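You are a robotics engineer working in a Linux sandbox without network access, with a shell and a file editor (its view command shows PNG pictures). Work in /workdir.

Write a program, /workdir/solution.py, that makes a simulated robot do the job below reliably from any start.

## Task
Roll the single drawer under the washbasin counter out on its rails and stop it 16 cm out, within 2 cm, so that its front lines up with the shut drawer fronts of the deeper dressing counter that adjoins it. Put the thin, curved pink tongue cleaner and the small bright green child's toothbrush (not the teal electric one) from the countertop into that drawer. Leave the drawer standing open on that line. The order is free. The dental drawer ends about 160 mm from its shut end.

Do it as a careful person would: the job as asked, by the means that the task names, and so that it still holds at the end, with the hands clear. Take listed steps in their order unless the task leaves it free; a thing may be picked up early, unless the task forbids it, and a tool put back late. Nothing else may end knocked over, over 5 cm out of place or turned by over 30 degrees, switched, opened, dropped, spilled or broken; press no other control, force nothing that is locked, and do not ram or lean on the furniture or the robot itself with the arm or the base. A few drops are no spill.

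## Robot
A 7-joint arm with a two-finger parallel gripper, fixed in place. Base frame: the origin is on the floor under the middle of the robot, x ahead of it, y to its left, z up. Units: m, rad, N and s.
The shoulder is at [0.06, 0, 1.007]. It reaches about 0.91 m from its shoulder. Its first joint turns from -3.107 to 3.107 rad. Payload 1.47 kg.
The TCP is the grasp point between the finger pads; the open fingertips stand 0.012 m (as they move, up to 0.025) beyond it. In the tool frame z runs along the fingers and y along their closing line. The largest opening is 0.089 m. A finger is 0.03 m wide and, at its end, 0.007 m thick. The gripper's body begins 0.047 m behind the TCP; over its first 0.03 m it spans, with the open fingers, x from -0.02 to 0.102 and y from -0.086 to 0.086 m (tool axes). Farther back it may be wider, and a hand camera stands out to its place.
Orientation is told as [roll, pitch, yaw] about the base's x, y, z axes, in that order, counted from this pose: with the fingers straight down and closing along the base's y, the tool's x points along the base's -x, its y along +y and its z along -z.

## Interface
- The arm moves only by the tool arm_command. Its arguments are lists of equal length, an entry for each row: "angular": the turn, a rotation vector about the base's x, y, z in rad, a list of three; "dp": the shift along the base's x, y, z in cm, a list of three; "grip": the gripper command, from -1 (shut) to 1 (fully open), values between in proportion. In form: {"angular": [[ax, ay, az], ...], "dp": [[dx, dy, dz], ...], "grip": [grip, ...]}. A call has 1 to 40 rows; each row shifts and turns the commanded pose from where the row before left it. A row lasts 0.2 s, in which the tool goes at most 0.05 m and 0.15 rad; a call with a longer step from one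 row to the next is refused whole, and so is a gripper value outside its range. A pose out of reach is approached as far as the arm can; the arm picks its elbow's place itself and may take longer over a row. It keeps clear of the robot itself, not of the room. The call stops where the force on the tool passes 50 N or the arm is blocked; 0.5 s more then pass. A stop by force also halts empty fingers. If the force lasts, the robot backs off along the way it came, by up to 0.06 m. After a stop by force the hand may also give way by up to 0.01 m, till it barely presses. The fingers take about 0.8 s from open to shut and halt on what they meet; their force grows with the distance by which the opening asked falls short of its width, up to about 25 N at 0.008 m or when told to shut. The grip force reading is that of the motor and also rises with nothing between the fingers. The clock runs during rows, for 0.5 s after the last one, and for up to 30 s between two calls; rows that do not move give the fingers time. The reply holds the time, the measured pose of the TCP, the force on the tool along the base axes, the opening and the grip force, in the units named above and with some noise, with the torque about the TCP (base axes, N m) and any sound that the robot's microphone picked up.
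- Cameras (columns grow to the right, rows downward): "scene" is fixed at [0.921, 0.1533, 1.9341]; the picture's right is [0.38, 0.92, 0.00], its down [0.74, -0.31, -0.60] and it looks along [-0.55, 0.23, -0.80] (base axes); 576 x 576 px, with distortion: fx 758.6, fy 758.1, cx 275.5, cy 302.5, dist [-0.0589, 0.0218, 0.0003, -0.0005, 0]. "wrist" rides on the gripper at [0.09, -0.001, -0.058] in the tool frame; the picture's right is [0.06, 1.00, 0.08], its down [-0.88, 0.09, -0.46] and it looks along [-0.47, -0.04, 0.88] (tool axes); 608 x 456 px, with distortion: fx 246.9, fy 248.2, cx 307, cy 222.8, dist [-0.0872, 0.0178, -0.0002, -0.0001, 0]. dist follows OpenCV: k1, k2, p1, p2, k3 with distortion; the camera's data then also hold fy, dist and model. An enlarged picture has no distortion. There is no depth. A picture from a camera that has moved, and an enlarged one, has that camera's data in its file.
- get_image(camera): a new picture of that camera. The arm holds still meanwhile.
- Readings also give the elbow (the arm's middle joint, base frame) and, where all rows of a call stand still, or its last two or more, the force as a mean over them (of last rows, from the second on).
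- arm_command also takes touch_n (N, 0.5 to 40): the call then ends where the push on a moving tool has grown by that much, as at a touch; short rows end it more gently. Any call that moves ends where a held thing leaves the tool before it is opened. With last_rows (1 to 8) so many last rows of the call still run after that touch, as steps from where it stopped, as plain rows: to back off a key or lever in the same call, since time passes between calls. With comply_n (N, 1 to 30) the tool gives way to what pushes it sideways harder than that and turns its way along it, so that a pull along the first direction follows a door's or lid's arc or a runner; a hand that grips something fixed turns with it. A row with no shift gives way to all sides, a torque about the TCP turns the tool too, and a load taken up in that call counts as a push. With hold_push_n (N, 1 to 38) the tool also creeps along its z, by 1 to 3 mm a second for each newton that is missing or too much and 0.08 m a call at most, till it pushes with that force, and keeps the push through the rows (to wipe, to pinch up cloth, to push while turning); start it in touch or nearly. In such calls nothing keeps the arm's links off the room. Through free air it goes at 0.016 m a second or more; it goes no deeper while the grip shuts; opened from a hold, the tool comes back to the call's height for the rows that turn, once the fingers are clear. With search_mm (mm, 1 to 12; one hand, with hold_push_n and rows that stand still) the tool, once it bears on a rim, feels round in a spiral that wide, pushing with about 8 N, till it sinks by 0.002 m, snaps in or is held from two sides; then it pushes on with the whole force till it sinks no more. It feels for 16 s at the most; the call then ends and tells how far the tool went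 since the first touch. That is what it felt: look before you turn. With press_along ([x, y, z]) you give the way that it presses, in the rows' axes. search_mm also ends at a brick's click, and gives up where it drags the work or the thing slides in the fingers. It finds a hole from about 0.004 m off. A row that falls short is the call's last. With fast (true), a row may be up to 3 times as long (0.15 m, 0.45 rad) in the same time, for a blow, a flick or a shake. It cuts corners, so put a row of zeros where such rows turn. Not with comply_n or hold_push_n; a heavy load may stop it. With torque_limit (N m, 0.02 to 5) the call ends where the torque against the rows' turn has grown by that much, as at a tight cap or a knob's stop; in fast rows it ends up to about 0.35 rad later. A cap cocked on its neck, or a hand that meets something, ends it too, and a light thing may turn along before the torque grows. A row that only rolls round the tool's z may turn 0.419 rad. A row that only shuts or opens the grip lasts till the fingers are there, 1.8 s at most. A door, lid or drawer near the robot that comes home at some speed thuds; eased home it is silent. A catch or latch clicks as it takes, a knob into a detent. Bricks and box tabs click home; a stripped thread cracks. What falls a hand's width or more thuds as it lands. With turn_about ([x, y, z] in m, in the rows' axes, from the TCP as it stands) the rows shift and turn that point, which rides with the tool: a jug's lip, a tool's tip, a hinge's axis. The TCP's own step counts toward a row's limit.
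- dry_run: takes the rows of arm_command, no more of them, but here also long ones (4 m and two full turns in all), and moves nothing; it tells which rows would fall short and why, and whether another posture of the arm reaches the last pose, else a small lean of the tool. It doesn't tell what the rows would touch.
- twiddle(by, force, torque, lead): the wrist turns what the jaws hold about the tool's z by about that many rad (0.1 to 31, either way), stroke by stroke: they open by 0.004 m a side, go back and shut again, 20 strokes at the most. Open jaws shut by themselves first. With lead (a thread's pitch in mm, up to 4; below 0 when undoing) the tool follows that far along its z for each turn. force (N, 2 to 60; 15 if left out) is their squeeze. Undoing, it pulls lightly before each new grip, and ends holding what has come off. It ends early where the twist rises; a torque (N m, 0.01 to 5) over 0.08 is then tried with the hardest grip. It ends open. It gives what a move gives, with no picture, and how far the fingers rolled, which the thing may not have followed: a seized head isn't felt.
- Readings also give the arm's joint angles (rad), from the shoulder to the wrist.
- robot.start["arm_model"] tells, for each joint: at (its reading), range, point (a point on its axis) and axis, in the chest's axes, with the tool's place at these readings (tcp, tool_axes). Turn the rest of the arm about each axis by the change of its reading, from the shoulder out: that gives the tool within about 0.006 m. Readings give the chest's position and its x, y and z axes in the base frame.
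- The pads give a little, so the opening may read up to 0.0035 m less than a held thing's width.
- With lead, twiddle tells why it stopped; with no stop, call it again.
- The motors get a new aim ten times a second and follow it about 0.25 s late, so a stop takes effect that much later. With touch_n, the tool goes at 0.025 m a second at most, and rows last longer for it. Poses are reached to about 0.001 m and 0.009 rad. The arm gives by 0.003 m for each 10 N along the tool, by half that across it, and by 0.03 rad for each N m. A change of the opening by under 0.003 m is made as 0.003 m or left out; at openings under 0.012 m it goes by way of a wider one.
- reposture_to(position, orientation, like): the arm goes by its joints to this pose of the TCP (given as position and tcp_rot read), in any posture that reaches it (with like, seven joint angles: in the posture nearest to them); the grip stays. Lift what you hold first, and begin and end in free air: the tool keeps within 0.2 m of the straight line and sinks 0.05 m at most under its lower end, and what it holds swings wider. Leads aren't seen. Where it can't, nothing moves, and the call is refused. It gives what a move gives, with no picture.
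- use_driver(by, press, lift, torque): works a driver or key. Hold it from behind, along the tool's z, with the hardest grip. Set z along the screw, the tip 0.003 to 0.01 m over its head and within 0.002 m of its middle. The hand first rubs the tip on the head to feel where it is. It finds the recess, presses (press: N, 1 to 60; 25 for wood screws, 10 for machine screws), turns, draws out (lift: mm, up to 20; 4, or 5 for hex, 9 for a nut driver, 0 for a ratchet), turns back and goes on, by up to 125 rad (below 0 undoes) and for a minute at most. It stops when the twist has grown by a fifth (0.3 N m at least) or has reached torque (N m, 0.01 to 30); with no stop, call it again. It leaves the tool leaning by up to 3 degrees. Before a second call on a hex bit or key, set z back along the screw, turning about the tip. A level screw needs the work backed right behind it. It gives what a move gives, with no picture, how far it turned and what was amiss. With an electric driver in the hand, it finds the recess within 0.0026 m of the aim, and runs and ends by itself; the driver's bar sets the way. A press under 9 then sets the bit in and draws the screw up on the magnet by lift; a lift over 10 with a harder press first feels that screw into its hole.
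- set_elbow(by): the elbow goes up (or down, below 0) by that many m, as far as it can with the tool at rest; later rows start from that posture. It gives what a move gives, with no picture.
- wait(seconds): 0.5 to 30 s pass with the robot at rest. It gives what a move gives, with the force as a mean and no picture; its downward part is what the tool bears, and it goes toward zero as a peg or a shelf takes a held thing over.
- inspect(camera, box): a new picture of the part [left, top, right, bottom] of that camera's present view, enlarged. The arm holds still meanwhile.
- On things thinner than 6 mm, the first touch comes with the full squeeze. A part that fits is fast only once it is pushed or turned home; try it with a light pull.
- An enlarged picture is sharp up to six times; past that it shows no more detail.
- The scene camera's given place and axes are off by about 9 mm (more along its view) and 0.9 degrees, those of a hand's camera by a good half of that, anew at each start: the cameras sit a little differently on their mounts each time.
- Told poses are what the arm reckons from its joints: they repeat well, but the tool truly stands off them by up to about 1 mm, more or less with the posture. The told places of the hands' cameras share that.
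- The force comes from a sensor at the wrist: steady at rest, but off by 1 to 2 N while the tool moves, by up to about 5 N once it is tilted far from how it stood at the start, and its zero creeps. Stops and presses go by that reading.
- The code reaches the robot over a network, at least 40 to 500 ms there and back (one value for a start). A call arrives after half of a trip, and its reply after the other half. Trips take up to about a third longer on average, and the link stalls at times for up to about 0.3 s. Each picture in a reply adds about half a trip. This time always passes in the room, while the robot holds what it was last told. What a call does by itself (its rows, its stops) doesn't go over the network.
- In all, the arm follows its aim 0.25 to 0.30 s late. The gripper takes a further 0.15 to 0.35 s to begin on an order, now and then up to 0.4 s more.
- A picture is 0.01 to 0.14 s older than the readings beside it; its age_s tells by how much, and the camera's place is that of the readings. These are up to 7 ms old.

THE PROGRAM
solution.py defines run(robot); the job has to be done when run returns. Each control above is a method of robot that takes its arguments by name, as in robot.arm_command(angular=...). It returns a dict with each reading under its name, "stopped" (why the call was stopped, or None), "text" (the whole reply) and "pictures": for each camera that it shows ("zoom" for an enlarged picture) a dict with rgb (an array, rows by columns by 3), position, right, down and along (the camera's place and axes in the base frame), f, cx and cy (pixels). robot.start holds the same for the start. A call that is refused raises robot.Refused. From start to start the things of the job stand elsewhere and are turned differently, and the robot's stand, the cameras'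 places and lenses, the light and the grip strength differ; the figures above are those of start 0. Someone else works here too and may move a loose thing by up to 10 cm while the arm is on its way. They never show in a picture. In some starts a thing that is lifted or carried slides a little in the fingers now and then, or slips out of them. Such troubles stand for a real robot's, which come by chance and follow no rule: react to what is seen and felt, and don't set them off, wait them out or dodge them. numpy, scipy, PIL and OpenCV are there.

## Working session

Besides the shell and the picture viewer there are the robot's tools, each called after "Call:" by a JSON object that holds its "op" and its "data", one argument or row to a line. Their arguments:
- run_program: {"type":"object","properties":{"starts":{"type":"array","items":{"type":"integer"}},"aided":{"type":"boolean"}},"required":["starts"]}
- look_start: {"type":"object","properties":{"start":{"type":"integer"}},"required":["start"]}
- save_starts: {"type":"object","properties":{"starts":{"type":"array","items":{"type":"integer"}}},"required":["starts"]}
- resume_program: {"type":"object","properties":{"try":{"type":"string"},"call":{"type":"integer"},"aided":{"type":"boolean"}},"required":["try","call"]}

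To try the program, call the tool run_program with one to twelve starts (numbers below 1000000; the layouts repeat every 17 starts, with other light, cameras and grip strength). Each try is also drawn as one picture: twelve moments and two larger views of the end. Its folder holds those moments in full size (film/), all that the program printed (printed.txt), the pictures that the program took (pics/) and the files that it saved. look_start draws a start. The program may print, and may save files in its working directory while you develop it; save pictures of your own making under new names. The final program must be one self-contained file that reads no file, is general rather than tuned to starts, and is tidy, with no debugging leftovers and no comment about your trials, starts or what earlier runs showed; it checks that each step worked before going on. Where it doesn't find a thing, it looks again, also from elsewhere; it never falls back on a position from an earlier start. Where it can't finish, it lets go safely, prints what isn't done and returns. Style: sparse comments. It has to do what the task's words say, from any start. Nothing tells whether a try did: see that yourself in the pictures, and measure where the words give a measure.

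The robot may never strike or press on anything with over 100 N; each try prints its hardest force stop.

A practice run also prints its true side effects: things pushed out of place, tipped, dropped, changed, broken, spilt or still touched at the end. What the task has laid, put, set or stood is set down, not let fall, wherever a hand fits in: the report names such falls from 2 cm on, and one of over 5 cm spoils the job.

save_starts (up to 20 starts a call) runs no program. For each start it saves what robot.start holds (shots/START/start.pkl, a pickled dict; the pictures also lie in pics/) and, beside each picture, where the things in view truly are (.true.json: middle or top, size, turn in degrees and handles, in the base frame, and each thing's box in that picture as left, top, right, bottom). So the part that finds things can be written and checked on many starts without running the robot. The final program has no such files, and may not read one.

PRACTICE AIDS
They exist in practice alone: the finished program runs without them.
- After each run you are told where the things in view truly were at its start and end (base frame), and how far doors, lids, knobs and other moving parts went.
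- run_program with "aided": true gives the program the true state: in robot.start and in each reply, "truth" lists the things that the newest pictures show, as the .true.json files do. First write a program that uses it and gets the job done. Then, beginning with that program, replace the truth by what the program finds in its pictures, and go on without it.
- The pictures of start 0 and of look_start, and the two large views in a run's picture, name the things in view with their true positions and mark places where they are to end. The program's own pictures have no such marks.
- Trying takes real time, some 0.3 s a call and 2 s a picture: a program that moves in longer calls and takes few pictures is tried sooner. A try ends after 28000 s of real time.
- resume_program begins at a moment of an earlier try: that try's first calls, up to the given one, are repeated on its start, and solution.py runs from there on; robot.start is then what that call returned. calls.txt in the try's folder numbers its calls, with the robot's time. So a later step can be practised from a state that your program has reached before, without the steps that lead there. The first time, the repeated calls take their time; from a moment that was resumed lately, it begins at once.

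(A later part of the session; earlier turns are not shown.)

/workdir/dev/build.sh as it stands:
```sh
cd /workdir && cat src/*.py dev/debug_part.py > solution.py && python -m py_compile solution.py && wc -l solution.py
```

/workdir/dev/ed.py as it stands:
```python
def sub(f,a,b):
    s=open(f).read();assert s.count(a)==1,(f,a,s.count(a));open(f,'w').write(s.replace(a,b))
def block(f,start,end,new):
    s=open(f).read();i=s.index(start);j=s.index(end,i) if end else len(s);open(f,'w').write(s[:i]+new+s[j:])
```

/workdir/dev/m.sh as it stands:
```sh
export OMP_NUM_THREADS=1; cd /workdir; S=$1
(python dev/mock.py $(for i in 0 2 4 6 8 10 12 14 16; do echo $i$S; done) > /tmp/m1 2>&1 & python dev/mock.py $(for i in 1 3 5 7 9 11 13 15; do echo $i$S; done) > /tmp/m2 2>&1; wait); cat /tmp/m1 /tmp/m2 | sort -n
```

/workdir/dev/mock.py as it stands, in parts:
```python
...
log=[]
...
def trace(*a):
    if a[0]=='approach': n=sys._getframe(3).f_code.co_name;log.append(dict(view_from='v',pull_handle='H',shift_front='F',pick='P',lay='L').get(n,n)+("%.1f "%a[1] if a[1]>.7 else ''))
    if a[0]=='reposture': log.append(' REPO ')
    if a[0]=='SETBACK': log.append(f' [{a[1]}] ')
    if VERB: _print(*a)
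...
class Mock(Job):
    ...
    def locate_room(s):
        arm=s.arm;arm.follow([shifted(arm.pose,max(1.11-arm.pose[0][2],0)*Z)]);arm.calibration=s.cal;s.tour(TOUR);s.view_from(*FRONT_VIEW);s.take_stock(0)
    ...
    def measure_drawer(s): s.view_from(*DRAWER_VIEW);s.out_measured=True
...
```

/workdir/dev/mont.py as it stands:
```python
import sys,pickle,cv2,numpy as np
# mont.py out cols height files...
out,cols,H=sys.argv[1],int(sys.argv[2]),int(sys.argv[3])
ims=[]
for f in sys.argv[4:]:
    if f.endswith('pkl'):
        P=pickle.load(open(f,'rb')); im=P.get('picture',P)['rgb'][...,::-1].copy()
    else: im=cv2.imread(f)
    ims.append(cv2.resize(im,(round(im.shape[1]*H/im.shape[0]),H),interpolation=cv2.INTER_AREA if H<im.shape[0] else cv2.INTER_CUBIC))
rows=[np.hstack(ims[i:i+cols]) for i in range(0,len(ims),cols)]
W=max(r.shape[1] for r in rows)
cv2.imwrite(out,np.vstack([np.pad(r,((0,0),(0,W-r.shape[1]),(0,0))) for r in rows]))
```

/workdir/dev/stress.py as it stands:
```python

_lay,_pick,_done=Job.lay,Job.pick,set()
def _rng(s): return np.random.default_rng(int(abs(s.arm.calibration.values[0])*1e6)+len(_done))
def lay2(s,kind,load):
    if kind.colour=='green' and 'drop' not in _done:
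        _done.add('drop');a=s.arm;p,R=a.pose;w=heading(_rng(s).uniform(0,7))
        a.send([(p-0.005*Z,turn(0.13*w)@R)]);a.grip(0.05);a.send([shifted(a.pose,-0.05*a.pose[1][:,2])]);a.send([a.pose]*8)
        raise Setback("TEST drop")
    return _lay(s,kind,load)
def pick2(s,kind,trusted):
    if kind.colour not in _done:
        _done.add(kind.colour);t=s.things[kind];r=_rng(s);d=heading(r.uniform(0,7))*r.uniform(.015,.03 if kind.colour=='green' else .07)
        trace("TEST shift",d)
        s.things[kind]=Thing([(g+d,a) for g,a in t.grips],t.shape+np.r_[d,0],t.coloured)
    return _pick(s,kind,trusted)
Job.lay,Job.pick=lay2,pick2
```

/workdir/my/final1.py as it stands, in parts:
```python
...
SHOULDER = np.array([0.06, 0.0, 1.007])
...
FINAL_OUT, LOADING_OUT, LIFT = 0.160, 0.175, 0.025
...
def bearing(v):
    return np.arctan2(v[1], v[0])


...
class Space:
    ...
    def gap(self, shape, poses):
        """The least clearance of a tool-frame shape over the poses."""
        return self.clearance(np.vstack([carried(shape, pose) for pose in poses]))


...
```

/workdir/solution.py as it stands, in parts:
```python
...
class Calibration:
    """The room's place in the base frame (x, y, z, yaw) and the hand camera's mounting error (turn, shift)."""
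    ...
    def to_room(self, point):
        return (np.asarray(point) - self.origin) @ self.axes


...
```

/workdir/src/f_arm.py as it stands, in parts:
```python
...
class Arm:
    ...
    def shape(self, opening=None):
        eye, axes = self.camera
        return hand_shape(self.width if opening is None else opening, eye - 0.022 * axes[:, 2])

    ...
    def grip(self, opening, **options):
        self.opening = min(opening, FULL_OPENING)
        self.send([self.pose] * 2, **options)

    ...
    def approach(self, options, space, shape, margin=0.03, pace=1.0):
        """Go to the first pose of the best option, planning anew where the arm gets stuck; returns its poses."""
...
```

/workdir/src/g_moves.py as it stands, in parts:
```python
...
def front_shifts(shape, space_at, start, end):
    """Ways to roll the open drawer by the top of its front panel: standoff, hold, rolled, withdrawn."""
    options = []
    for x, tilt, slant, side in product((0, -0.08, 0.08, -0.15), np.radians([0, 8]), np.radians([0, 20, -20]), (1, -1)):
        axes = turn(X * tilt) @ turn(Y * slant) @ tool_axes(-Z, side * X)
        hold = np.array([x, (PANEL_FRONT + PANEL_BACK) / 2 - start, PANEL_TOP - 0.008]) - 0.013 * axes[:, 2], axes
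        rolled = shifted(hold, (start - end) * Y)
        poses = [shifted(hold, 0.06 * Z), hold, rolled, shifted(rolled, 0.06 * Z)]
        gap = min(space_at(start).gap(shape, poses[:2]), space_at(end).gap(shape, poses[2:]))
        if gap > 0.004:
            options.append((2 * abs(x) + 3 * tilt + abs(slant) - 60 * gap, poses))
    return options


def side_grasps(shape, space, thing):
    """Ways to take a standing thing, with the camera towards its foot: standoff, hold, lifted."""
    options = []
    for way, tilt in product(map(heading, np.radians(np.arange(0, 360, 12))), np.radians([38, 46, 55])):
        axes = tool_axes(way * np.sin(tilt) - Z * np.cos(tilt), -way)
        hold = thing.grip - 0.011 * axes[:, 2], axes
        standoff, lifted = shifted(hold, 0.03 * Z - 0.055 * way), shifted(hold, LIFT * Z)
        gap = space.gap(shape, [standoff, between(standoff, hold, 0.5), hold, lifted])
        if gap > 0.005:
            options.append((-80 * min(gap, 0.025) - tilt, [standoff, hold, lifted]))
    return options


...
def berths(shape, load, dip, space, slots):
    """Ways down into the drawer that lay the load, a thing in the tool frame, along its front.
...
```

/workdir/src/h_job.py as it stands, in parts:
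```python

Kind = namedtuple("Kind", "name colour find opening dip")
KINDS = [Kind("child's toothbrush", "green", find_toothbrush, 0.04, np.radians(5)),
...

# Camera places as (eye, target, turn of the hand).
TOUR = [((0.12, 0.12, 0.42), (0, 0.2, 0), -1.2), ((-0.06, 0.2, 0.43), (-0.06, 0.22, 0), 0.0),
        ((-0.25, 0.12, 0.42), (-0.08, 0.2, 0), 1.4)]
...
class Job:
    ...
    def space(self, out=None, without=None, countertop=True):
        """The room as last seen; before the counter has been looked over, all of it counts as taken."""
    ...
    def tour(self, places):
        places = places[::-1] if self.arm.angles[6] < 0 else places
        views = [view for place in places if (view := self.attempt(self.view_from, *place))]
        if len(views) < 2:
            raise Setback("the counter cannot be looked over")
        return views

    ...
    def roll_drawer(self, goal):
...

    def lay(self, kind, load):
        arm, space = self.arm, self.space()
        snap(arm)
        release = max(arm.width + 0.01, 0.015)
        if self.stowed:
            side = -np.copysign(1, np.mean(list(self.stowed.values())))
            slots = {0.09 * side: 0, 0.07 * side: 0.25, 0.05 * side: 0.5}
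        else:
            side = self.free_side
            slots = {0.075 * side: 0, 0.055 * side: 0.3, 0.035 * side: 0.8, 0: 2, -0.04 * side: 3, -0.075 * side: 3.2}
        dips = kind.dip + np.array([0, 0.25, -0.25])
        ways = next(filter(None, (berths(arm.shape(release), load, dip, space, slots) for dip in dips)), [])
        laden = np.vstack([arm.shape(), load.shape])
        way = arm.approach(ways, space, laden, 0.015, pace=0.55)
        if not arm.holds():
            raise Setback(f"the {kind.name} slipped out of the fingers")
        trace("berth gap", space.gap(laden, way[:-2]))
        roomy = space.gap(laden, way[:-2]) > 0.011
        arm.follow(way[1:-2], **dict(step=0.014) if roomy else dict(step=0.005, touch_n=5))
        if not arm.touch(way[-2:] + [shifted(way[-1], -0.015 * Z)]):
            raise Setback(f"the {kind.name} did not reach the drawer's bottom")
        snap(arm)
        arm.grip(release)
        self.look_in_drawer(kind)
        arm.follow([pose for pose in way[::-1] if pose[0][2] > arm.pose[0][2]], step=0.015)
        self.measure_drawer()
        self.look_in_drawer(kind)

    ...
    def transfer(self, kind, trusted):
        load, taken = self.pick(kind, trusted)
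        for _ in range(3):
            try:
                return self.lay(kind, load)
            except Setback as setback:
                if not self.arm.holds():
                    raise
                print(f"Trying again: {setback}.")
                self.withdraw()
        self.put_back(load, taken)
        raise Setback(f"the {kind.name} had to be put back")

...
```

```bash
cd /workdir && sed -n 70,84p runs/025_start213/calls.txt | cut -c1-260; cat runs/025_start213/pics/$(ls runs/025_start213/pics | grep json | sed -n 13p) | head -c 600
```

```text
70 115.7 s arm_command
71 116.0 s dry_run
72 118.2 s arm_command
73 118.3 s get_image
74 118.8 s dry_run
75 121.8 s arm_command
76 121.9 s get_image
77 122.1 s dry_run
78 125.1 s arm_command
79 126.5 s arm_command
80 126.6 s get_image
81 126.9 s dry_run
82 128.4 s arm_command
83 130.4 s arm_command
84 130.5 s get_image
{"position": [0.2696, 0.4359, 0.7932], "right": [0.0195, 0.9966, 0.0808], "down": [0.995, -0.0272, 0.0954], "along": [0.0973, 0.0786, -0.9922], "f": 304.2, "cx": 294.9, "cy": 231.0, "fy": 304.3, "dist": [-0.1201, 0.0163, -0.0005, -0.0004, 0], "model": "radial", "age_s": 0.026}
```

```bash
cd /workdir && for r in runs/020_* runs/021_start{37,40,44} runs/022_* runs/023_*; do echo -n "${r:5} "; grep -A3 -m1 "berth gap" $r/trace.txt | grep "^move" | sed -E 's/q \[[^]]*\]//; s/stopped in (row [0-9]+).*/\1/' | tr '\n' '|' ; echo; done | cut -c1-200
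```

```text
020_start103 move t=152 [-0.041 -0.062 -0.084] off 1.7  F [ 0. -1. -1.] 0.0099  |move t=161 [-0.042 -0.049 -0.134] off 13.9  F [-0. -0.  0.] 0.0079 row 40|
020_start106 move t=112 [ 0.043 -0.057 -0.083] off 1.5  F [-1.  1. -0.] 0.0084  |move t=118 [ 0.041 -0.046 -0.117] off 31.7  F [-1.  0.  0.] 0.0084 row 27|
020_start109 move t=120 [-0.041 -0.058 -0.084] off 2.0  F [-0.  0. -1.] 0.0096  |move t=127 [-0.043 -0.047 -0.124] off 23.7  F [-0.  0. -1.] 0.007 row 33|
020_start110 move t=106 [-0.042 -0.057 -0.084] off 1.8  F [ 1. -1. -1.] 0.0071  |move t=113 [-0.041 -0.049 -0.124] off 25.4  F [ 1. -1. -1.] 0.0071 row 30|
020_start111 move t=115 [-0.042 -0.059 -0.084] off 0.9  F [ 0. -1.  1.] 0.0072  |move t=122 [-0.041 -0.048 -0.122] off 26.3  F [-1. -1.  1.] 0.0072 row 30|
020_start113 move t=117 [-0.042 -0.058 -0.084] off 1.0  F [-0. -0.  0.] 0.01  |move t=124 [-0.041 -0.048 -0.124] off 24.6  F [-0. -0.  0.] 0.01 row 31|
020_start115 move t=145 [ 0.039 -0.06  -0.085] off 1.5  F [-0.  0.  0.] 0.0081  |move t=149 [ 0.039 -0.053 -0.105] off 45.1  F [-0.  1.  0.] 0.0081 row 17|
020_start118 move t=159 [ 0.041 -0.066 -0.084] off 1.9  F [-0. -1.  0.] 0.0096  |move t=164 [ 0.041 -0.058 -0.112] off 36.4  F [-0. -0.  0.] 0.007 row 23|
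021_start37 move t=258 [-0.041 -0.061 -0.084] off 1.5  F [-0. -1. -0.] 0.0068  |move t=262 [-0.04  -0.054 -0.104] off 45.6  F [-0. -0.  0.] 0.0068 row 16|
021_start40 move t=150 [-0.043 -0.061 -0.085] off 2.2  F [-0.  0.  0.] 0.0067  |move t=156 [-0.042 -0.053 -0.124] off 25.0  F [-0. -0.  0.] 0.0072 row 30|
021_start44 move t=188 [-0.04  -0.06  -0.083] off 1.9  F [ 0.  0. -1.] 0.0095  |move t=196 [-0.04  -0.053 -0.129] off 19.2  F [0. 0. 1.] 0.0079 row 35|
022_start36 move t=193 [-0.041 -0.057 -0.084] off 1.2  F [ 1. -0.  0.] 0.0071  |move t=200 [-0.04  -0.049 -0.121] off 27.9  F [ 1.  0. -0.] 0.0071 row 29|
022_start39 move t=197 [-0.041 -0.061 -0.083] off 0.8  F [-0.  0.  0.] 0.007  |move t=204 [-0.04  -0.052 -0.122] off 25.2  F [ 0.  1. -0.] 0.007 row 31|
022_start46 move t=175 [-0.039 -0.054 -0.083] off 1.5  F [-0.  0.  0.] 0.0101  |move t=184 [-0.04  -0.046 -0.133] off 16.2  F [0. 0. 1.] 0.0084 row 38|
022_start48 move t=210 [-0.041 -0.058 -0.083] off 1.5  F [ 0.  0. -0.] 0.008  |move t=217 [-0.042 -0.049 -0.125] off 22.7  F [ 0. -0.  0.] 0.008 row 33|
023_start41 move t=114 [-0.04  -0.058 -0.084] off 1.3  F [ 0. -0. -0.] 0.0096  |move t=121 [-0.042 -0.047 -0.119] off 28.7  F [ 0. -0.  0.] 0.0072 row 29|
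023_start47 move t=157 [-0.041 -0.06  -0.084] off 0.7  F [ 0.  0. -0.] 0.008  |move t=164 [-0.042 -0.049 -0.13 ] off 18.8  F [-0. -0. -0.] 0.008 row 35|
023_start50 move t=131 [-0.041 -0.061 -0.083] off 1.5  F [-1.  0.  1.] 0.0073  |move t=135 [-0.042 -0.053 -0.11 ] off 37.6  F [-0.  0.  1.] 0.0073 row 21|
```

```bash
cd /workdir && cat > dev/lays.py <<'EOF'
import pickle,numpy as np,sys,os,glob,re
sys.path.insert(0,'/workdir');os.chdir('/tmp')
import solution as S
np.set_printoptions(precision=3,suppress=True,linewidth=200)
for r in sorted(sum((glob.glob('/workdir/runs/'+a) for a in sys.argv[1:]),[])):
    L=open(r+'/trace.txt').read().split('\n')
    for n,i in enumerate(i for i,l in enumerate(L) if l.startswith('berth gap')):
        ks=[int(l.split()[1]) for l in L[i:] if l.startswith('picture ')][:3]
        Ps=[pickle.load(open(f'{r}/v{k:02d}.pkl','rb')) for k in ks]
        c=S.Calibration(Ps[0]['cal']);name=['child toothbrush','tongue cleaner'][min(n,1)]
        if not Ps[0]['truth']: continue
        T=[P['truth'][name] for P in Ps]
        print(r[14:],name[:5],ks[0],'tcp',c.to_room(Ps[0]['reading']['position']),'w',Ps[0]['reading']['grip_width'],'held',c.to_room(T[0]['centre']),'z after',[round(float(c.to_room(t['centre'])[2]),3) for t in T[1:]],'fall mm',round(1e3*(T[0]['centre'][2]-T[2]['centre'][2])))
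EOF
python dev/lays.py '021_start37' '021_start4[04]' '022_*' '023_*' | sort -k2,2; ls runs/025_start213/pics runs/025_start217/pics | grep png | tr '\n' ' '
```

```text
021_start37 child 28 tcp [-0.04  -0.054 -0.104] w 0.0068 held [-0.078 -0.053 -0.123] z after [-0.148, -0.148] fall mm 25
021_start40 child 25 tcp [-0.042 -0.053 -0.124] w 0.0072 held [-0.074 -0.05  -0.135] z after [-0.148, -0.148] fall mm 13
021_start44 child 25 tcp [-0.04  -0.053 -0.129] w 0.0079 held [-0.073 -0.052 -0.139] z after [-0.145, -0.145] fall mm 6
022_start36 child 26 tcp [-0.04  -0.049 -0.121] w 0.0071 held [-0.074 -0.047 -0.133] z after [-0.149, -0.149] fall mm 16
022_start39 child 27 tcp [-0.04  -0.052 -0.122] w 0.007 held [-0.073 -0.049 -0.133] z after [-0.142, -0.142] fall mm 9
022_start46 child 26 tcp [-0.04  -0.046 -0.133] w 0.0084 held [-0.074 -0.044 -0.14 ] z after [-0.151, -0.151] fall mm 11
022_start48 child 26 tcp [-0.042 -0.049 -0.125] w 0.008 held [-0.075 -0.046 -0.137] z after [-0.152, -0.152] fall mm 15
023_start41 child 16 tcp [-0.042 -0.047 -0.119] w 0.0072 held [-0.075 -0.043 -0.132] z after [-0.149, -0.149] fall mm 17
023_start47 child 17 tcp [-0.042 -0.049 -0.13 ] w 0.008 held [-0.077 -0.048 -0.141] z after [-0.152, -0.152] fall mm 11
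023_start50 child 16 tcp [-0.042 -0.053 -0.11 ] w 0.0073 held [-0.075 -0.052 -0.125] z after [-0.148, -0.148] fall mm 23
021_start37 tongu 42 tcp [ 0.109 -0.051 -0.124] w 0.0044 held [ 0.09  -0.059 -0.142] z after [-0.142, -0.142] fall mm 0
021_start40 tongu 39 tcp [ 0.105 -0.054 -0.121] w 0.0043 held [ 0.09  -0.063 -0.14 ] z after [-0.166, -0.165] fall mm 25
021_start44 tongu 46 tcp [ 0.107 -0.051 -0.121] w 0.0043 held [ 0.089 -0.06  -0.139] z after [-0.141, -0.141] fall mm 2
022_start36 tongu 40 tcp [ 0.071 -0.047 -0.119] w 0.0044 held [ 0.09  -0.032 -0.135] z after [-0.166, -0.165] fall mm 30
022_start39 tongu 41 tcp [ 0.107 -0.06  -0.119] w 0.0045 held [ 0.09  -0.072 -0.137] z after [-0.139, -0.139] fall mm 2
022_start46 tongu 40 tcp [ 0.106 -0.051 -0.12 ] w 0.0044 held [ 0.09  -0.06  -0.138] z after [-0.143, -0.162] fall mm 24
022_start48 tongu 40 tcp [ 0.105 -0.051 -0.122] w 0.0044 held [ 0.09  -0.06  -0.139] z after [-0.14, -0.142] fall mm 3
023_start41 tongu 26 tcp [ 0.067 -0.047 -0.118] w 0.0043 held [ 0.089 -0.031 -0.139] z after [-0.149, -0.149] fall mm 10
023_start47 tongu 27 tcp [ 0.105 -0.058 -0.121] w 0.0044 held [ 0.089 -0.07  -0.141] z after [-0.142, -0.142] fall mm 1
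023_start50 tongu 26 tcp [ 0.076 -0.051 -0.119] w 0.0046 held [ 0.091 -0.036 -0.139] z after [-0.149, -0.154] fall mm 15
000_scene.png 000_wrist.png 006_wrist.png 013_wrist.png 019_wrist.png 023_wrist.png 028_wrist.png 052_wrist.png 057_wrist.png 060_wrist.png 064_wrist.png 072_wrist.png 085_wrist.png 091_wrist.png 094_wrist.png 099_wrist.png 104_wrist.png 109_wrist.png 124_wrist.png 130_wrist.png 131_wrist.png 146_wrist.png 000_scene.png 000_wrist.png 006_wrist.png 012_wrist.png 016_wrist.png 021_wrist.png 025_wrist.png 043_wrist.png 058_wrist.png 063_wrist.png 069_wrist.png 074_wrist.png 080_wrist.png 097_wrist.png 103_wrist.png 106_wrist.png 110_wrist.png 113_wrist.png 118_wrist.png 132_wrist.png 138_wrist.png 152_wrist.png 
```

```bash
cd /workdir && python - <<'EOF'
import pickle,numpy as np,sys,os
sys.path.insert(0,'/workdir');os.chdir('/tmp')
import solution as S
for r,ks in (('021_start37',(26,27,28,29)),('023_start50',(14,15,16,17)),('023_start47',(15,16,17,18)),('023_start41',(14,15,16,17))):
  for k in ks:
    P=pickle.load(open(f'/workdir/runs/{r}/v{k:02d}.pkl','rb'));t=P['truth']['child toothbrush'];R=P['reading']
    A=S.Rotation.from_euler('xyz',R['tcp_rot']).as_matrix()@S.TOOL_DOWN
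    print(r,k,'in tool mm',((np.array(t['centre'])-R['position'])@A*1e3).round(),R['grip_width'],{a:b for a,b in t.items() if a not in('name','centre','box')},'tilt',np.degrees(np.arccos(-A[2,2])).round(), 'T',R['ft_torque'])
EOF
python dev/mont.py my/a.png 2 380 runs/023_start50/v16.pkl runs/021_start37/v28.pkl runs/023_start47/v17.pkl runs/025_start213/pics/085_wrist.png
```

```text
021_start37 26 in tool mm [18. -1. 32.] 0.0394 {'size': [0.034, 0.021, 0.166], 'yaw': -131.0, 'tilt': 0, 'foot_top_z': [0.792, 0.958]} tilt 46.0 T [0.07, -0.01, -0.01]
021_start37 27 in tool mm [18. -1. 33.] 0.0071 {'size': [0.034, 0.021, 0.166], 'yaw': -99.0, 'tilt': 0, 'foot_top_z': [0.817, 0.983]} tilt 46.0 T [0.01, -0.02, -0.02]
021_start37 28 in tool mm [18. -1. 38.] 0.0068 {'size': [0.034, 0.021, 0.166], 'yaw': -158.0, 'tilt': 77, 'foot_top_z': [0.634, 0.706]} tilt 40.0 T [0.08, 0.05, -0.05]
021_start37 29 in tool mm [12. -3. 66.] 0.0167 {'size': [0.034, 0.021, 0.166], 'yaw': -5.0, 'tilt': 90, 'foot_top_z': [0.628, 0.662]} tilt 40.0 T [0.05, 0.01, -0.01]
023_start50 14 in tool mm [22.  1. 28.] 0.0399 {'size': [0.034, 0.021, 0.166], 'yaw': -140.0, 'tilt': 0, 'foot_top_z': [0.791, 0.957]} tilt 55.0 T [-0.01, 0.11, 0.06]
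023_start50 15 in tool mm [22. -1. 28.] 0.0073 {'size': [0.034, 0.021, 0.166], 'yaw': -148.0, 'tilt': 0, 'foot_top_z': [0.815, 0.982]} tilt 55.0 T [0.08, -0.02, 0.08]
023_start50 16 in tool mm [21. -1. 29.] 0.0073 {'size': [0.034, 0.021, 0.166], 'yaw': 157.0, 'tilt': 79, 'foot_top_z': [0.633, 0.699]} tilt 30.0 T [-0.01, -0.01, -0.02]
023_start50 17 in tool mm [18. -1. 54.] 0.0168 {'size': [0.034, 0.021, 0.166], 'yaw': -52.0, 'tilt': 95, 'foot_top_z': [0.618, 0.667]} tilt 30.0 T [-0.12, -0.04, 0.02]
023_start47 15 in tool mm [25.  3. 26.] 0.0396 {'size': [0.034, 0.021, 0.166], 'yaw': 37.0, 'tilt': 0, 'foot_top_z': [0.801, 0.967]} tilt 55.0 T [-0.05, -0.05, -0.1]
023_start47 16 in tool mm [25.  1. 26.] 0.0085 {'size': [0.034, 0.021, 0.166], 'yaw': 52.0, 'tilt': 0, 'foot_top_z': [0.826, 0.992]} tilt 55.0 T [-0.05, -0.05, -0.12]
023_start47 17 in tool mm [24. -0. 27.] 0.008 {'size': [0.034, 0.021, 0.166], 'yaw': 49.0, 'tilt': 86, 'foot_top_z': [0.644, 0.68]} tilt 31.0 T [0.0, 0.01, -0.01]
023_start47 18 in tool mm [22.  1. 39.] 0.0189 {'size': [0.034, 0.021, 0.166], 'yaw': 50.0, 'tilt': 92, 'foot_top_z': [0.637, 0.665]} tilt 31.0 T [0.0, 0.0, -0.01]
023_start41 14 in tool mm [20.  1. 30.] 0.0401 {'size': [0.034, 0.021, 0.166], 'yaw': 134.0, 'tilt': 0, 'foot_top_z': [0.799, 0.965]} tilt 55.0 T [0.02, 0.03, 0.05]
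023_start41 15 in tool mm [21.  1. 29.] 0.0101 {'size': [0.034, 0.021, 0.166], 'yaw': 134.0, 'tilt': 0, 'foot_top_z': [0.824, 0.99]} tilt 55.0 T [0.05, 0.05, 0.06]
023_start41 16 in tool mm [21.  1. 28.] 0.0072 {'size': [0.034, 0.021, 0.166], 'yaw': 59.0, 'tilt': 85, 'foot_top_z': [0.641, 0.693]} tilt 33.0 T [0.06, 0.07, 0.0]
023_start41 17 in tool mm [14.  4. 45.] 0.0199 {'size': [0.034, 0.021, 0.166], 'yaw': 175.0, 'tilt': 95, 'foot_top_z': [0.626, 0.675]} tilt 33.0 T [0.06, 0.08, -0.01]
```

View /workdir/my/a.png

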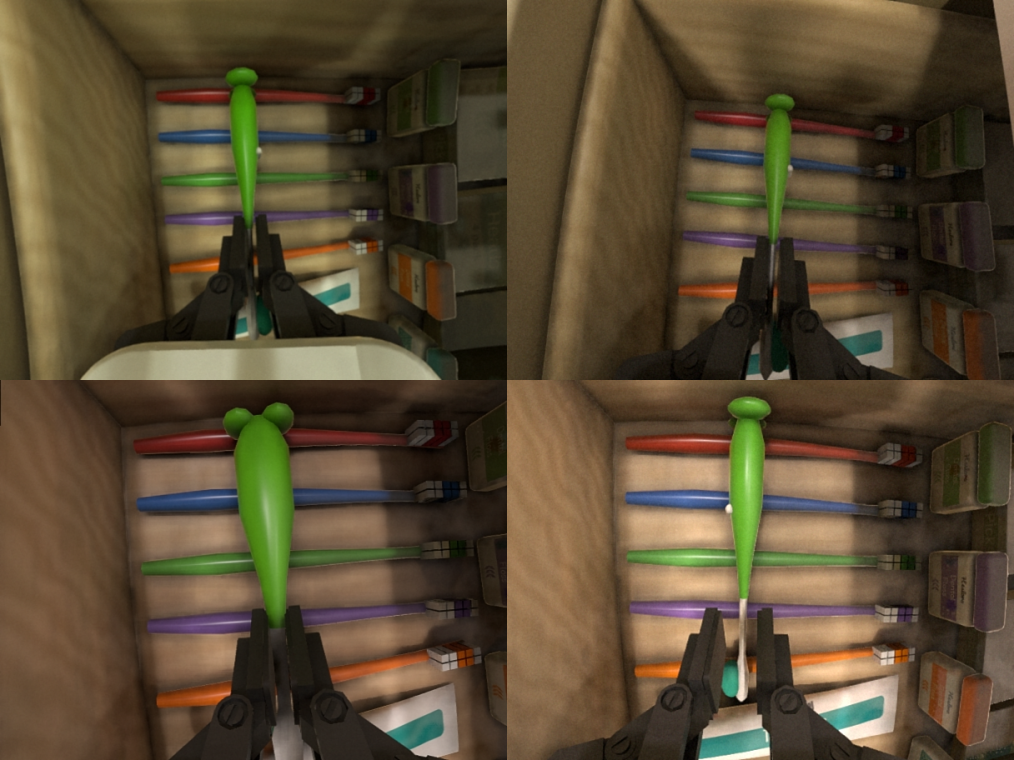

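```bash
cd /workdir && python - <<'EOF'
import sys; sys.path.insert(0,'dev')
from ed import *
f='src/h_job.py'
block(f,'Kind = namedtuple','# Camera places','''Kind = namedtuple("Kind", "name colour find opening")
KINDS = [Kind("child's toothbrush", "green", find_toothbrush, 0.04),
         Kind("tongue cleaner", "pink", find_cleaner, 0.022)]

''')
sub(f,'''        dips = kind.dip + np.array([0, 0.25, -0.25])
        ways = next(filter(None, (berths(arm.shape(release), load, dip, space, slots) for dip in dips)), [])
''','''        level_first = (berths(arm.shape(release), load, dip, space, slots) for dip in (0, 0.1, 0.25, -0.25))
        ways = next(filter(None, level_first), [])
''')
EOF
bash dev/build.sh; bash dev/m.sh 2>&1 | cut -c1-100; bash dev/m.sh :1 2>&1 | cut -c1-100
```

```text
1418 solution.py
0 ok  vvvvvHvvvvPLx-11 vvvvPLx9 vFv 6s
1 ok  vvvvvH1.7 v0.8 vvvPL1.0 x-11 vvvvPLx9 vFv0.8  9s
2 ok  vvvvvHvvvvPLx-11 vvvvPLx5 vFv 5s
3 ok  vvvvvHvvvvPLx-11 vvvvPLx9 vFv 6s
4 ok  vvvvvHvvvvPLx-11 vvvvPLx9 vFv 6s
5 ok  vvvvvH2.0 vFvvvvPLx-11 vvvvPLx9 vFv 10s
6 ok  vvvvvHvvvvPLx-11 vvvvPLx9 vFv 6s
7 ok  vvvvvHvvvvPLx-11 vvvvPLx9 vFv 6s
8 ok  vvvvvHvvvvPLx-11 vvvvPLx9 vFv 6s
9 ok  vvvvvHvvvvPLx-11 vvvvPLx9 vFv 6s
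10 ok  vvvvvHvvvvPLx-11 vvvvPLx9 vFv 6s
11 ok  vvvvvH0.7 vvvvPLx-11 vvvvPLx9 vFv 6s
12 ok  vvvvvHvvvvPLx-11 vvvvPLx9 vFv 6s
13 ok  vvvvv REPO H1.5 vFvvvvPLx-11 vvvvPLx9 vFv 9s
14 ok  vvvvvHvvvvPLx-11 vvvvPLx9 vFv 6s
15 ok  vvvvvHvvvvPL0.8 x-11 vvvvPLx9 vFv 6s
16 ok  vvvv1.1 vH1.1 vFvvvvPL1.1 x-11 vvvvPLx9 vFv 8s
0:1 ok  vvvvvHvvvvPLx-11 vvvvPLx9 vFv 6s
1:1 ok  vvvvvH1.7 v0.8 vvvPL1.7 x-11 vvvvPLx9 vFv 11s
2:1 ok  vvvvvHvvvvPLx-11 vvvvPLx9 vFv 6s
3:1 ok  vvvvvHvvvvPLx-11 vvvvPLx9 vFv 6s
4:1 ok  vvvvvHvvvvPLx-11 vvvvPLx9 vFv 6s
5:1 ok  vvvvvH2.0 vFvvvvP1.0 Lx-11 vvvvPLx9 vFv 9s
6:1 ok  vvvvvHvvvvPLx-11 vvvvPLx9 vFv 6s
7:1 ok  vvvvvHvvvvPLx-11 vvvvPLx9 vFv 6s
8:1 ok  vvvvvHvvvvPLx-11 vvvvPLx9 vFv 5s
9:1 ok  vvvvvHvvvvPLx-11 vvvvPLx9 vFv 6s
10:1 ok  vvvvvHvvvvPLx-11 vvvvP0.9 Lx9 vFv 6s
11:1 ok  vvvvvH0.7 vvvvPLx-11 vvvvPLx9 vFv 6s
12:1 ok  vvvvvHvvvvPLx-11 vvvvPLx9 vFv 6s
13:1 ok  vvvvv REPO H1.5 vFvvvvPLx-11 vvvvPLx9 vFv 8s
14:1 ok  vvvvvHvvvvPLx-11 vvvvPLx9 vFv 6s
15:1 ok  vvvvvHvvvvPL0.8 x-11 vvvvPLx9 vFv 6s
16:1 FAIL  vvvv1.1 vH1.1 vFvvvv [the arm finds no clear way] vvv [the arm finds no clear way] vvvv1.
```

```bash
cd /workdir && cat dev/mock.py; python dev/mock.py 16:1
```

```text
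from common import *
load_src(globals())
VERB=os.environ.get('V')
log=[]
_print=print
def trace(*a):
    if a[0]=='approach': n=sys._getframe(3).f_code.co_name;log.append(dict(view_from='v',pull_handle='H',shift_front='F',pick='P',lay='L').get(n,n)+("%.1f "%a[1] if a[1]>.7 else ''))
    if a[0]=='reposture': log.append(' REPO ')
    if a[0]=='SETBACK': log.append(f' [{a[1]}] ')
    if VERB: _print(*a)
snap=compare=lambda *a:None
class Robot:
    class Refused(Exception): pass
    def __init__(s,start): s.start=start;s.L=Linkage(start);s.q=np.array(start['joint angles']);s.w=.089
    def rd(s,st=None):
        p,h,t=s.L.forward(s.q)
        return {'stopped':st,'time':0,'position':p[7],'tcp_rot':Rotation.from_matrix(t@TOOL_DOWN).as_euler('xyz'),'ft_force':[0,0,0],'grip_width':s.w,'joint angles':s.q}
    def arm_command(s,dp,angular,grip,**k):
        p,h,t=s.L.forward(s.q);p=p[7]
        for d,a,g in zip(dp,angular,grip):
            assert np.linalg.norm(d)<=5 and np.linalg.norm(a)<=.15
            p=p+np.array(d)/100;t=turn(a)@t;s.q,m=s.L.step(s.q,p,t);w=(g+1)/2*.089
            if w>0:s.w=w
            elif s.w>.018: s.w=.017 if abs(s.w-.036)<1e-3 else .008
        return s.rd()
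    def set_elbow(s,by):
        w=list(s.L.elbow_rise(s.q));s.q=[q for q,h in w if h<=w[0][1]+by+1e-6][-1];return s.rd()
    def dry_run(s,**k): return {'text':'every row is in reach'}
    def reposture_to(s,position,orientation,like): s.q=np.array(like);return s.rd()
def touch(arm,path): arm.send([between(arm.pose,path[-1],.5)]);return True
Arm.touch=touch;Arm.look=lambda s:1
def cleaner_at(p,a):
    sh=np.vstack([[[*(p-.06*a),.007]],beads(p-.06*a,p+.045*a,.003),beads(p+.045*a,p+.065*a+.025*np.cross(Z,a),.003)]);return Thing([(p+d*a,a) for d in (0,.012,-.012,-.024,-.036)],sh,len(sh))
class Mock(Job):
    def __init__(s,i,seed=None):
        st,_=shot(i);th=layout_things(i);T={t['name']:t for t in th};super().__init__(Robot(st));c=s.cal=Calibration(true_room(th))
        L=lambda k,d:c.to_room(T[k]['centre'])[:2] if k in T else np.array(d)
        cup=L('rinsing cup',{12:(-.035,.22),13:(-.052,.216)}.get(i,(-.05,.25)));el=(-.19,.343) if i==12 else (-.145,.317)
        s.P=[(*cup,.039,.105),(*el,.018,.15),(*el,.012,.23),(.136,.37,.039,.195),(.115,.12,.05,.035)]
        foot=np.r_[L('child toothbrush',0),0];b=toothbrush_at(foot,Z);k=cleaner_at(np.array([-.168,.172,.004]),heading(np.radians(108)))
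        if seed is not None:
            r=np.random.default_rng(seed*17+i);sp=Space(c,0,posts=s.P,countertop=False);k0=k
            while 1:
                f=foot+heading(r.uniform(0,7))*r.uniform(.03,.1);k=cleaner_at(k0.grip+heading(r.uniform(0,7))*r.uniform(.03,.1),heading(np.radians(108+r.uniform(-30,30))))
                b=toothbrush_at(f,Z) if seed%2 else toothbrush_at(f+.01*Z,heading(r.uniform(0,7)))
                if all(sp.clearance(t.shape)>.012 and t.shape[:,1].min()>.015 and t.shape[:,0].max()<.21 for t in(b,k)) and np.linalg.norm(b.shape[:,None,:3]-k.shape[:,:3],axis=2).min()>.03: break
        s.T=dict(zip(KINDS,(b,k)))
    def locate_room(s):
        arm=s.arm;arm.follow([shifted(arm.pose,max(1.11-arm.pose[0][2],0)*Z)]);arm.calibration=s.cal;s.tour(TOUR);s.view_from(*FRONT_VIEW);s.take_stock(0)
    def take_stock(s,v): s.posts=s.P;s.things={k:t for k,t in s.T.items() if k not in s.stowed}
    def measure_drawer(s): s.view_from(*DRAWER_VIEW);s.out_measured=True
    def aim(s,*a): return np.zeros(3)
    def regauge(s,kind,load): return load
    def lay(s,kind,load): s.load=load;super().lay(kind,load)
    def look_in_drawer(s,kind):
      if kind not in s.stowed: x=carried(s.load.shape,s.arm.pose)[:s.load.coloured,0];s.stowed[kind]=x.min(),x.max();log.append('x%.0f '%(100*x.mean()));return True
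if __name__=='__main__':
  print=lambda *a:None
  for a in sys.argv[1:]:
    log.clear();t=time.time();j=Mock(*map(int,a.split(':')))
    try: j.work();r=''
    except Setback as e: r=str(e)
    _print(a,'FAIL' if j.undone() else 'ok',r,''.join(log)[:230],'%.0fs'%(time.time()-t),flush=True)
16:1 FAIL  vvvv1.1 vH1.1 vFvvvv [the arm finds no clear way] vvv [the arm finds no clear way] vvvv1.5  [the arm finds no clear way] v1.2 vvv [the arm finds no clear way] vvvPL0.7 x-8 vvvv [the arm finds no clear way] vvv [the arm finds no cl 11s
```

```bash
cd /workdir/dev && python - <<'EOF'
from mock import *
import mock
np.set_printoptions(precision=3,suppress=True)
j=Mock(16,1)
print([(k.name,t.grip) for k,t in j.T.items()],np.round(j.P,3), 'shoulder',j.cal.to_room(SHOULDER))
j.locate_room();j.measure_drawer();j.roll_drawer(LOADING_OUT);j.tour(TOUR)
k=KINDS[0];arm=j.arm;arm.grip(k.opening)
g=side_grasps(arm.shape(),j.space(without=k),j.things[k])
for c,p in g:
    z=p[1][1][:,2];print(round(c,2),'way',round(np.degrees(bearing(z))),'tilt',round(np.degrees(np.arccos(-z[2]))),'wrist dist',np.linalg.norm(p[1][0]-0.3*z-arm.shoulder).round(2), 'gaps',round(j.space().gap(arm.shape(),p[:1]),3))
EOF
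```

```text
[("child's toothbrush", array([0.019, 0.35 , 0.11 ])), ('tongue cleaner', array([-0.203,  0.145,  0.004]))] [[ 0.003  0.249  0.039  0.105]
 [-0.145  0.317  0.018  0.15 ]
 [-0.145  0.317  0.012  0.23 ]
 [ 0.136  0.37   0.039  0.195]
 [ 0.115  0.12   0.05   0.035]] shoulder [ 0.28  -0.434  0.216]
-1.21 way 36 tilt 38 wrist dist 0.8 gaps 0.007
-1.36 way 36 tilt 46 wrist dist 0.8 gaps 0.007
-1.92 way 48 tilt 38 wrist dist 0.76 gaps 0.016
-1.89 way 48 tilt 46 wrist dist 0.75 gaps 0.015
-1.91 way 48 tilt 55 wrist dist 0.74 gaps 0.016
```

```bash
cd /workdir && for s in 3 5 7; do bash dev/m.sh :$s 2>&1 | grep -v ' ok ' | cut -c1-120; done; cp src/g_moves.py /tmp/g_moves.bak; python - <<'EOF'
import sys; sys.path.insert(0,'dev')
from ed import *
sub('src/g_moves.py','''    options = []
    for way, tilt in product(map(heading, np.radians(np.arange(0, 360, 12))), np.radians([38, 46, 55])):
''','''    options, tilts = [], list(zip(np.radians([55, 46, 38, 30]), (0, 0.16, 0.3, 2.5)))
    for way, (tilt, cost) in product(map(heading, np.radians(np.arange(0, 360, 12))), tilts):
''')
sub('src/g_moves.py','(-80 * min(gap, 0.025) - tilt,','(cost - 80 * min(gap, 0.025),')
EOF
echo after; python dev/mock.py 16:1
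```

```text
1:3 FAIL  vvvvvH1.7 v0.8 vvv [there is no room for the hand] vvv [there is no room for the hand] vvvv [there is no room 
12:3 FAIL  vvvvvHvvvv [the arm finds no clear way] vvv [the arm finds no clear way] vvvv [the arm finds no clear way] vv
16:5 FAIL  vvvv1.1 vH1.1 vFvvvv [there is no room for the hand] vvv [there is no room for the hand] vvvv1.5  [there is n
16:7 FAIL  vvvv1.1 vH1.1 vFvvvv [the arm finds no clear way] vvv [the arm finds no clear way] vvvv1.5  [the arm finds no
after
16:1 ok  vvvv1.1 vH1.1 vFvvvvP2.8 put_back [the child's toothbrush had to be put back] vvvP2.8 put_back [the child's toothbrush had to be put back] v1.2 vvvP2.8 put_back [the child's toothbrush had to be put back] v1.2 vvvP2.8 put_back [th 29s
```

```bash
cd /workdir && python - <<'EOF'
import sys; sys.path.insert(0,'dev')
from ed import *
f='src/h_job.py'
sub(f,'''        level_first = (berths(arm.shape(release), load, dip, space, slots) for dip in (0, 0.1, 0.25, -0.25))
        ways = next(filter(None, level_first), [])
        laden = np.vstack([arm.shape(), load.shape])
        way = arm.approach(ways, space, laden, 0.015, pace=0.55)
''','''        laden = np.vstack([arm.shape(), load.shape])
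        way = arm.approach(berths(arm.shape(release), load, dip, space, slots), space, laden, 0.015, pace=0.55)
''')
sub(f,'''    def lay(self, kind, load):
''','''    def lay(self, kind, load, dip):
        """Carry the load into the drawer, sloping by dip, and let go of it where it touches down."""
''')
sub(f,'''        for _ in range(3):
            try:
                return self.lay(kind, load)
''','''        for dip in (0, 0.1, 0.25, -0.25, 0.38):
            try:
                return self.lay(kind, load, dip)
''')
sub('dev/mock.py','def lay(s,kind,load): s.load=load;super().lay(kind,load)','def lay(s,kind,load,dip): s.load=load;log.append("d%g"%dip if dip else "");super().lay(kind,load,dip)')
s=open('dev/stress.py').read().replace('kind,load)','kind,load,dip)');open('dev/stress.py','w').write(s)
EOF
cd dev; python mock.py 16:1 1:3 12:3 16:5 16:7; python - <<'EOF'
from mock import *
np.set_printoptions(precision=3,suppress=True)
for a in ((1,3),(12,3),(16,5),(16,7)):
    j=Mock(*a);print(a,[t.grip for k,t in j.T.items()],np.round(j.P[0],3),j.cal.to_room(SHOULDER))
EOF
```

```text
16:1 ok  vvvv1.1 vH1.1 vFvvvvP2.8 d0.1 REPO L4.3 x11 vvvvPLx-9 vFv 11s
1:3 FAIL  vvvvvH1.7 v0.8 vvv [there is no room for the hand] vvv [there is no room for the hand] vvvv [there is no room for the hand] vvvv [there is no room for the hand] vvvPLx-8 vvvv [there is no room for the hand] vvv [there is no room f 12s
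12:3 FAIL  vvvvvHvvvv [the arm finds no clear way] vvv [the arm finds no clear way] vvvv [the arm finds no clear way] vvvv [the arm finds no clear way] vvv [there is no room for the hand] vvv [there is no room for the hand] vvvv [there is no 16s
16:5 FAIL  vvvv1.1 vH1.1 vFvvvv [there is no room for the hand] vvv [there is no room for the hand] vvvv1.5  [there is no room for the hand] v1.2 vvv [there is no room for the hand] vvvP0.9 L1.2 x-6 vvvv [there is no room for the hand] vvv [ 12s
16:7 FAIL  vvvv1.1 vH1.1 vFvvvv [the arm finds no clear way] vvv [the arm finds no clear way] vvvv1.5  [the arm finds no clear way] v1.2 vvv [the arm finds no clear way] vvvPL0.7 x-8 vvvv [the arm finds no clear way] vvv [the arm finds no cl 14s
(1, 3) [array([0.074, 0.402, 0.11 ]), array([-0.182,  0.243,  0.004])] [-0.009  0.237  0.039  0.105] [-0.119 -0.436  0.21 ]
(12, 3) [array([-0.144,  0.385,  0.11 ]), array([-0.096,  0.216,  0.004])] [-0.035  0.22   0.039  0.105] [-0.364 -0.42   0.212]
(16, 5) [array([0.05 , 0.298, 0.11 ]), array([-0.212,  0.158,  0.004])] [0.003 0.249 0.039 0.105] [ 0.28  -0.434  0.216]
(16, 7) [array([0.014, 0.367, 0.11 ]), array([-0.187,  0.128,  0.004])] [0.003 0.249 0.039 0.105] [ 0.28  -0.434  0.216]
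```

```bash
cd /workdir && bash dev/build.sh; bash dev/m.sh 2>&1 | cut -c1-80; cat >> solution.py <<'EOF'

_side=side_grasps
def side_grasps(shape,space,thing):
    g=_side(shape,space,thing)
    return [o for o in g if -o[1][1][1][2,2]>0.85] if thing.grip[1]<0.15 and thing.grip[0]<0.1 else g
EOF
```

```text
1417 solution.py
0 ok  vvvvvHvvvvPLx-11 vvvvPLx9 vFv 6s
1 ok  vvvvvH1.7 v0.8 vvvPL1.0 x-11 vvvvPLx9 vFv0.8  10s
2 ok  vvvvvHvvvvPLx-11 vvvvPLx5 vFv 5s
3 ok  vvvvvHvvvvPLx-11 vvvvPLx9 vFv 6s
4 ok  vvvvvHvvvvPLx-11 vvvvPLx9 vFv 6s
5 ok  vvvvvH2.0 vFvvvvPLx-11 vvvvPLx9 vFv 10s
6 ok  vvvvvHvvvvPLx-11 vvvvPLx9 vFv 6s
7 ok  vvvvvHvvvvPLx-11 vvvvPLx9 vFv 6s
8 ok  vvvvvHvvvvPLx-11 vvvvPLx9 vFv 5s
9 ok  vvvvvHvvvvPLx-11 vvvvPLx9 vFv 6s
10 ok  vvvvvHvvvvPLx-11 vvvvPLx9 vFv 6s
11 ok  vvvvvH0.7 vvvvPLx-11 vvvvPLx9 vFv 6s
12 ok  vvvvvHvvvvPLx-11 vvvvPLx9 vFv 6s
13 ok  vvvvv REPO H1.5 vFvvvvPLx-11 vvvvPLx9 vFv 8s
14 ok  vvvvvHvvvvPLx-11 vvvvPLx9 vFv 6s
15 ok  vvvvvHvvvvPL0.8 x-11 vvvvPLx9 vFv 6s
16 ok  vvvv1.1 vH1.1 vFvvvvPL1.1 x-11 vvvvPLx9 vFv 7s
```

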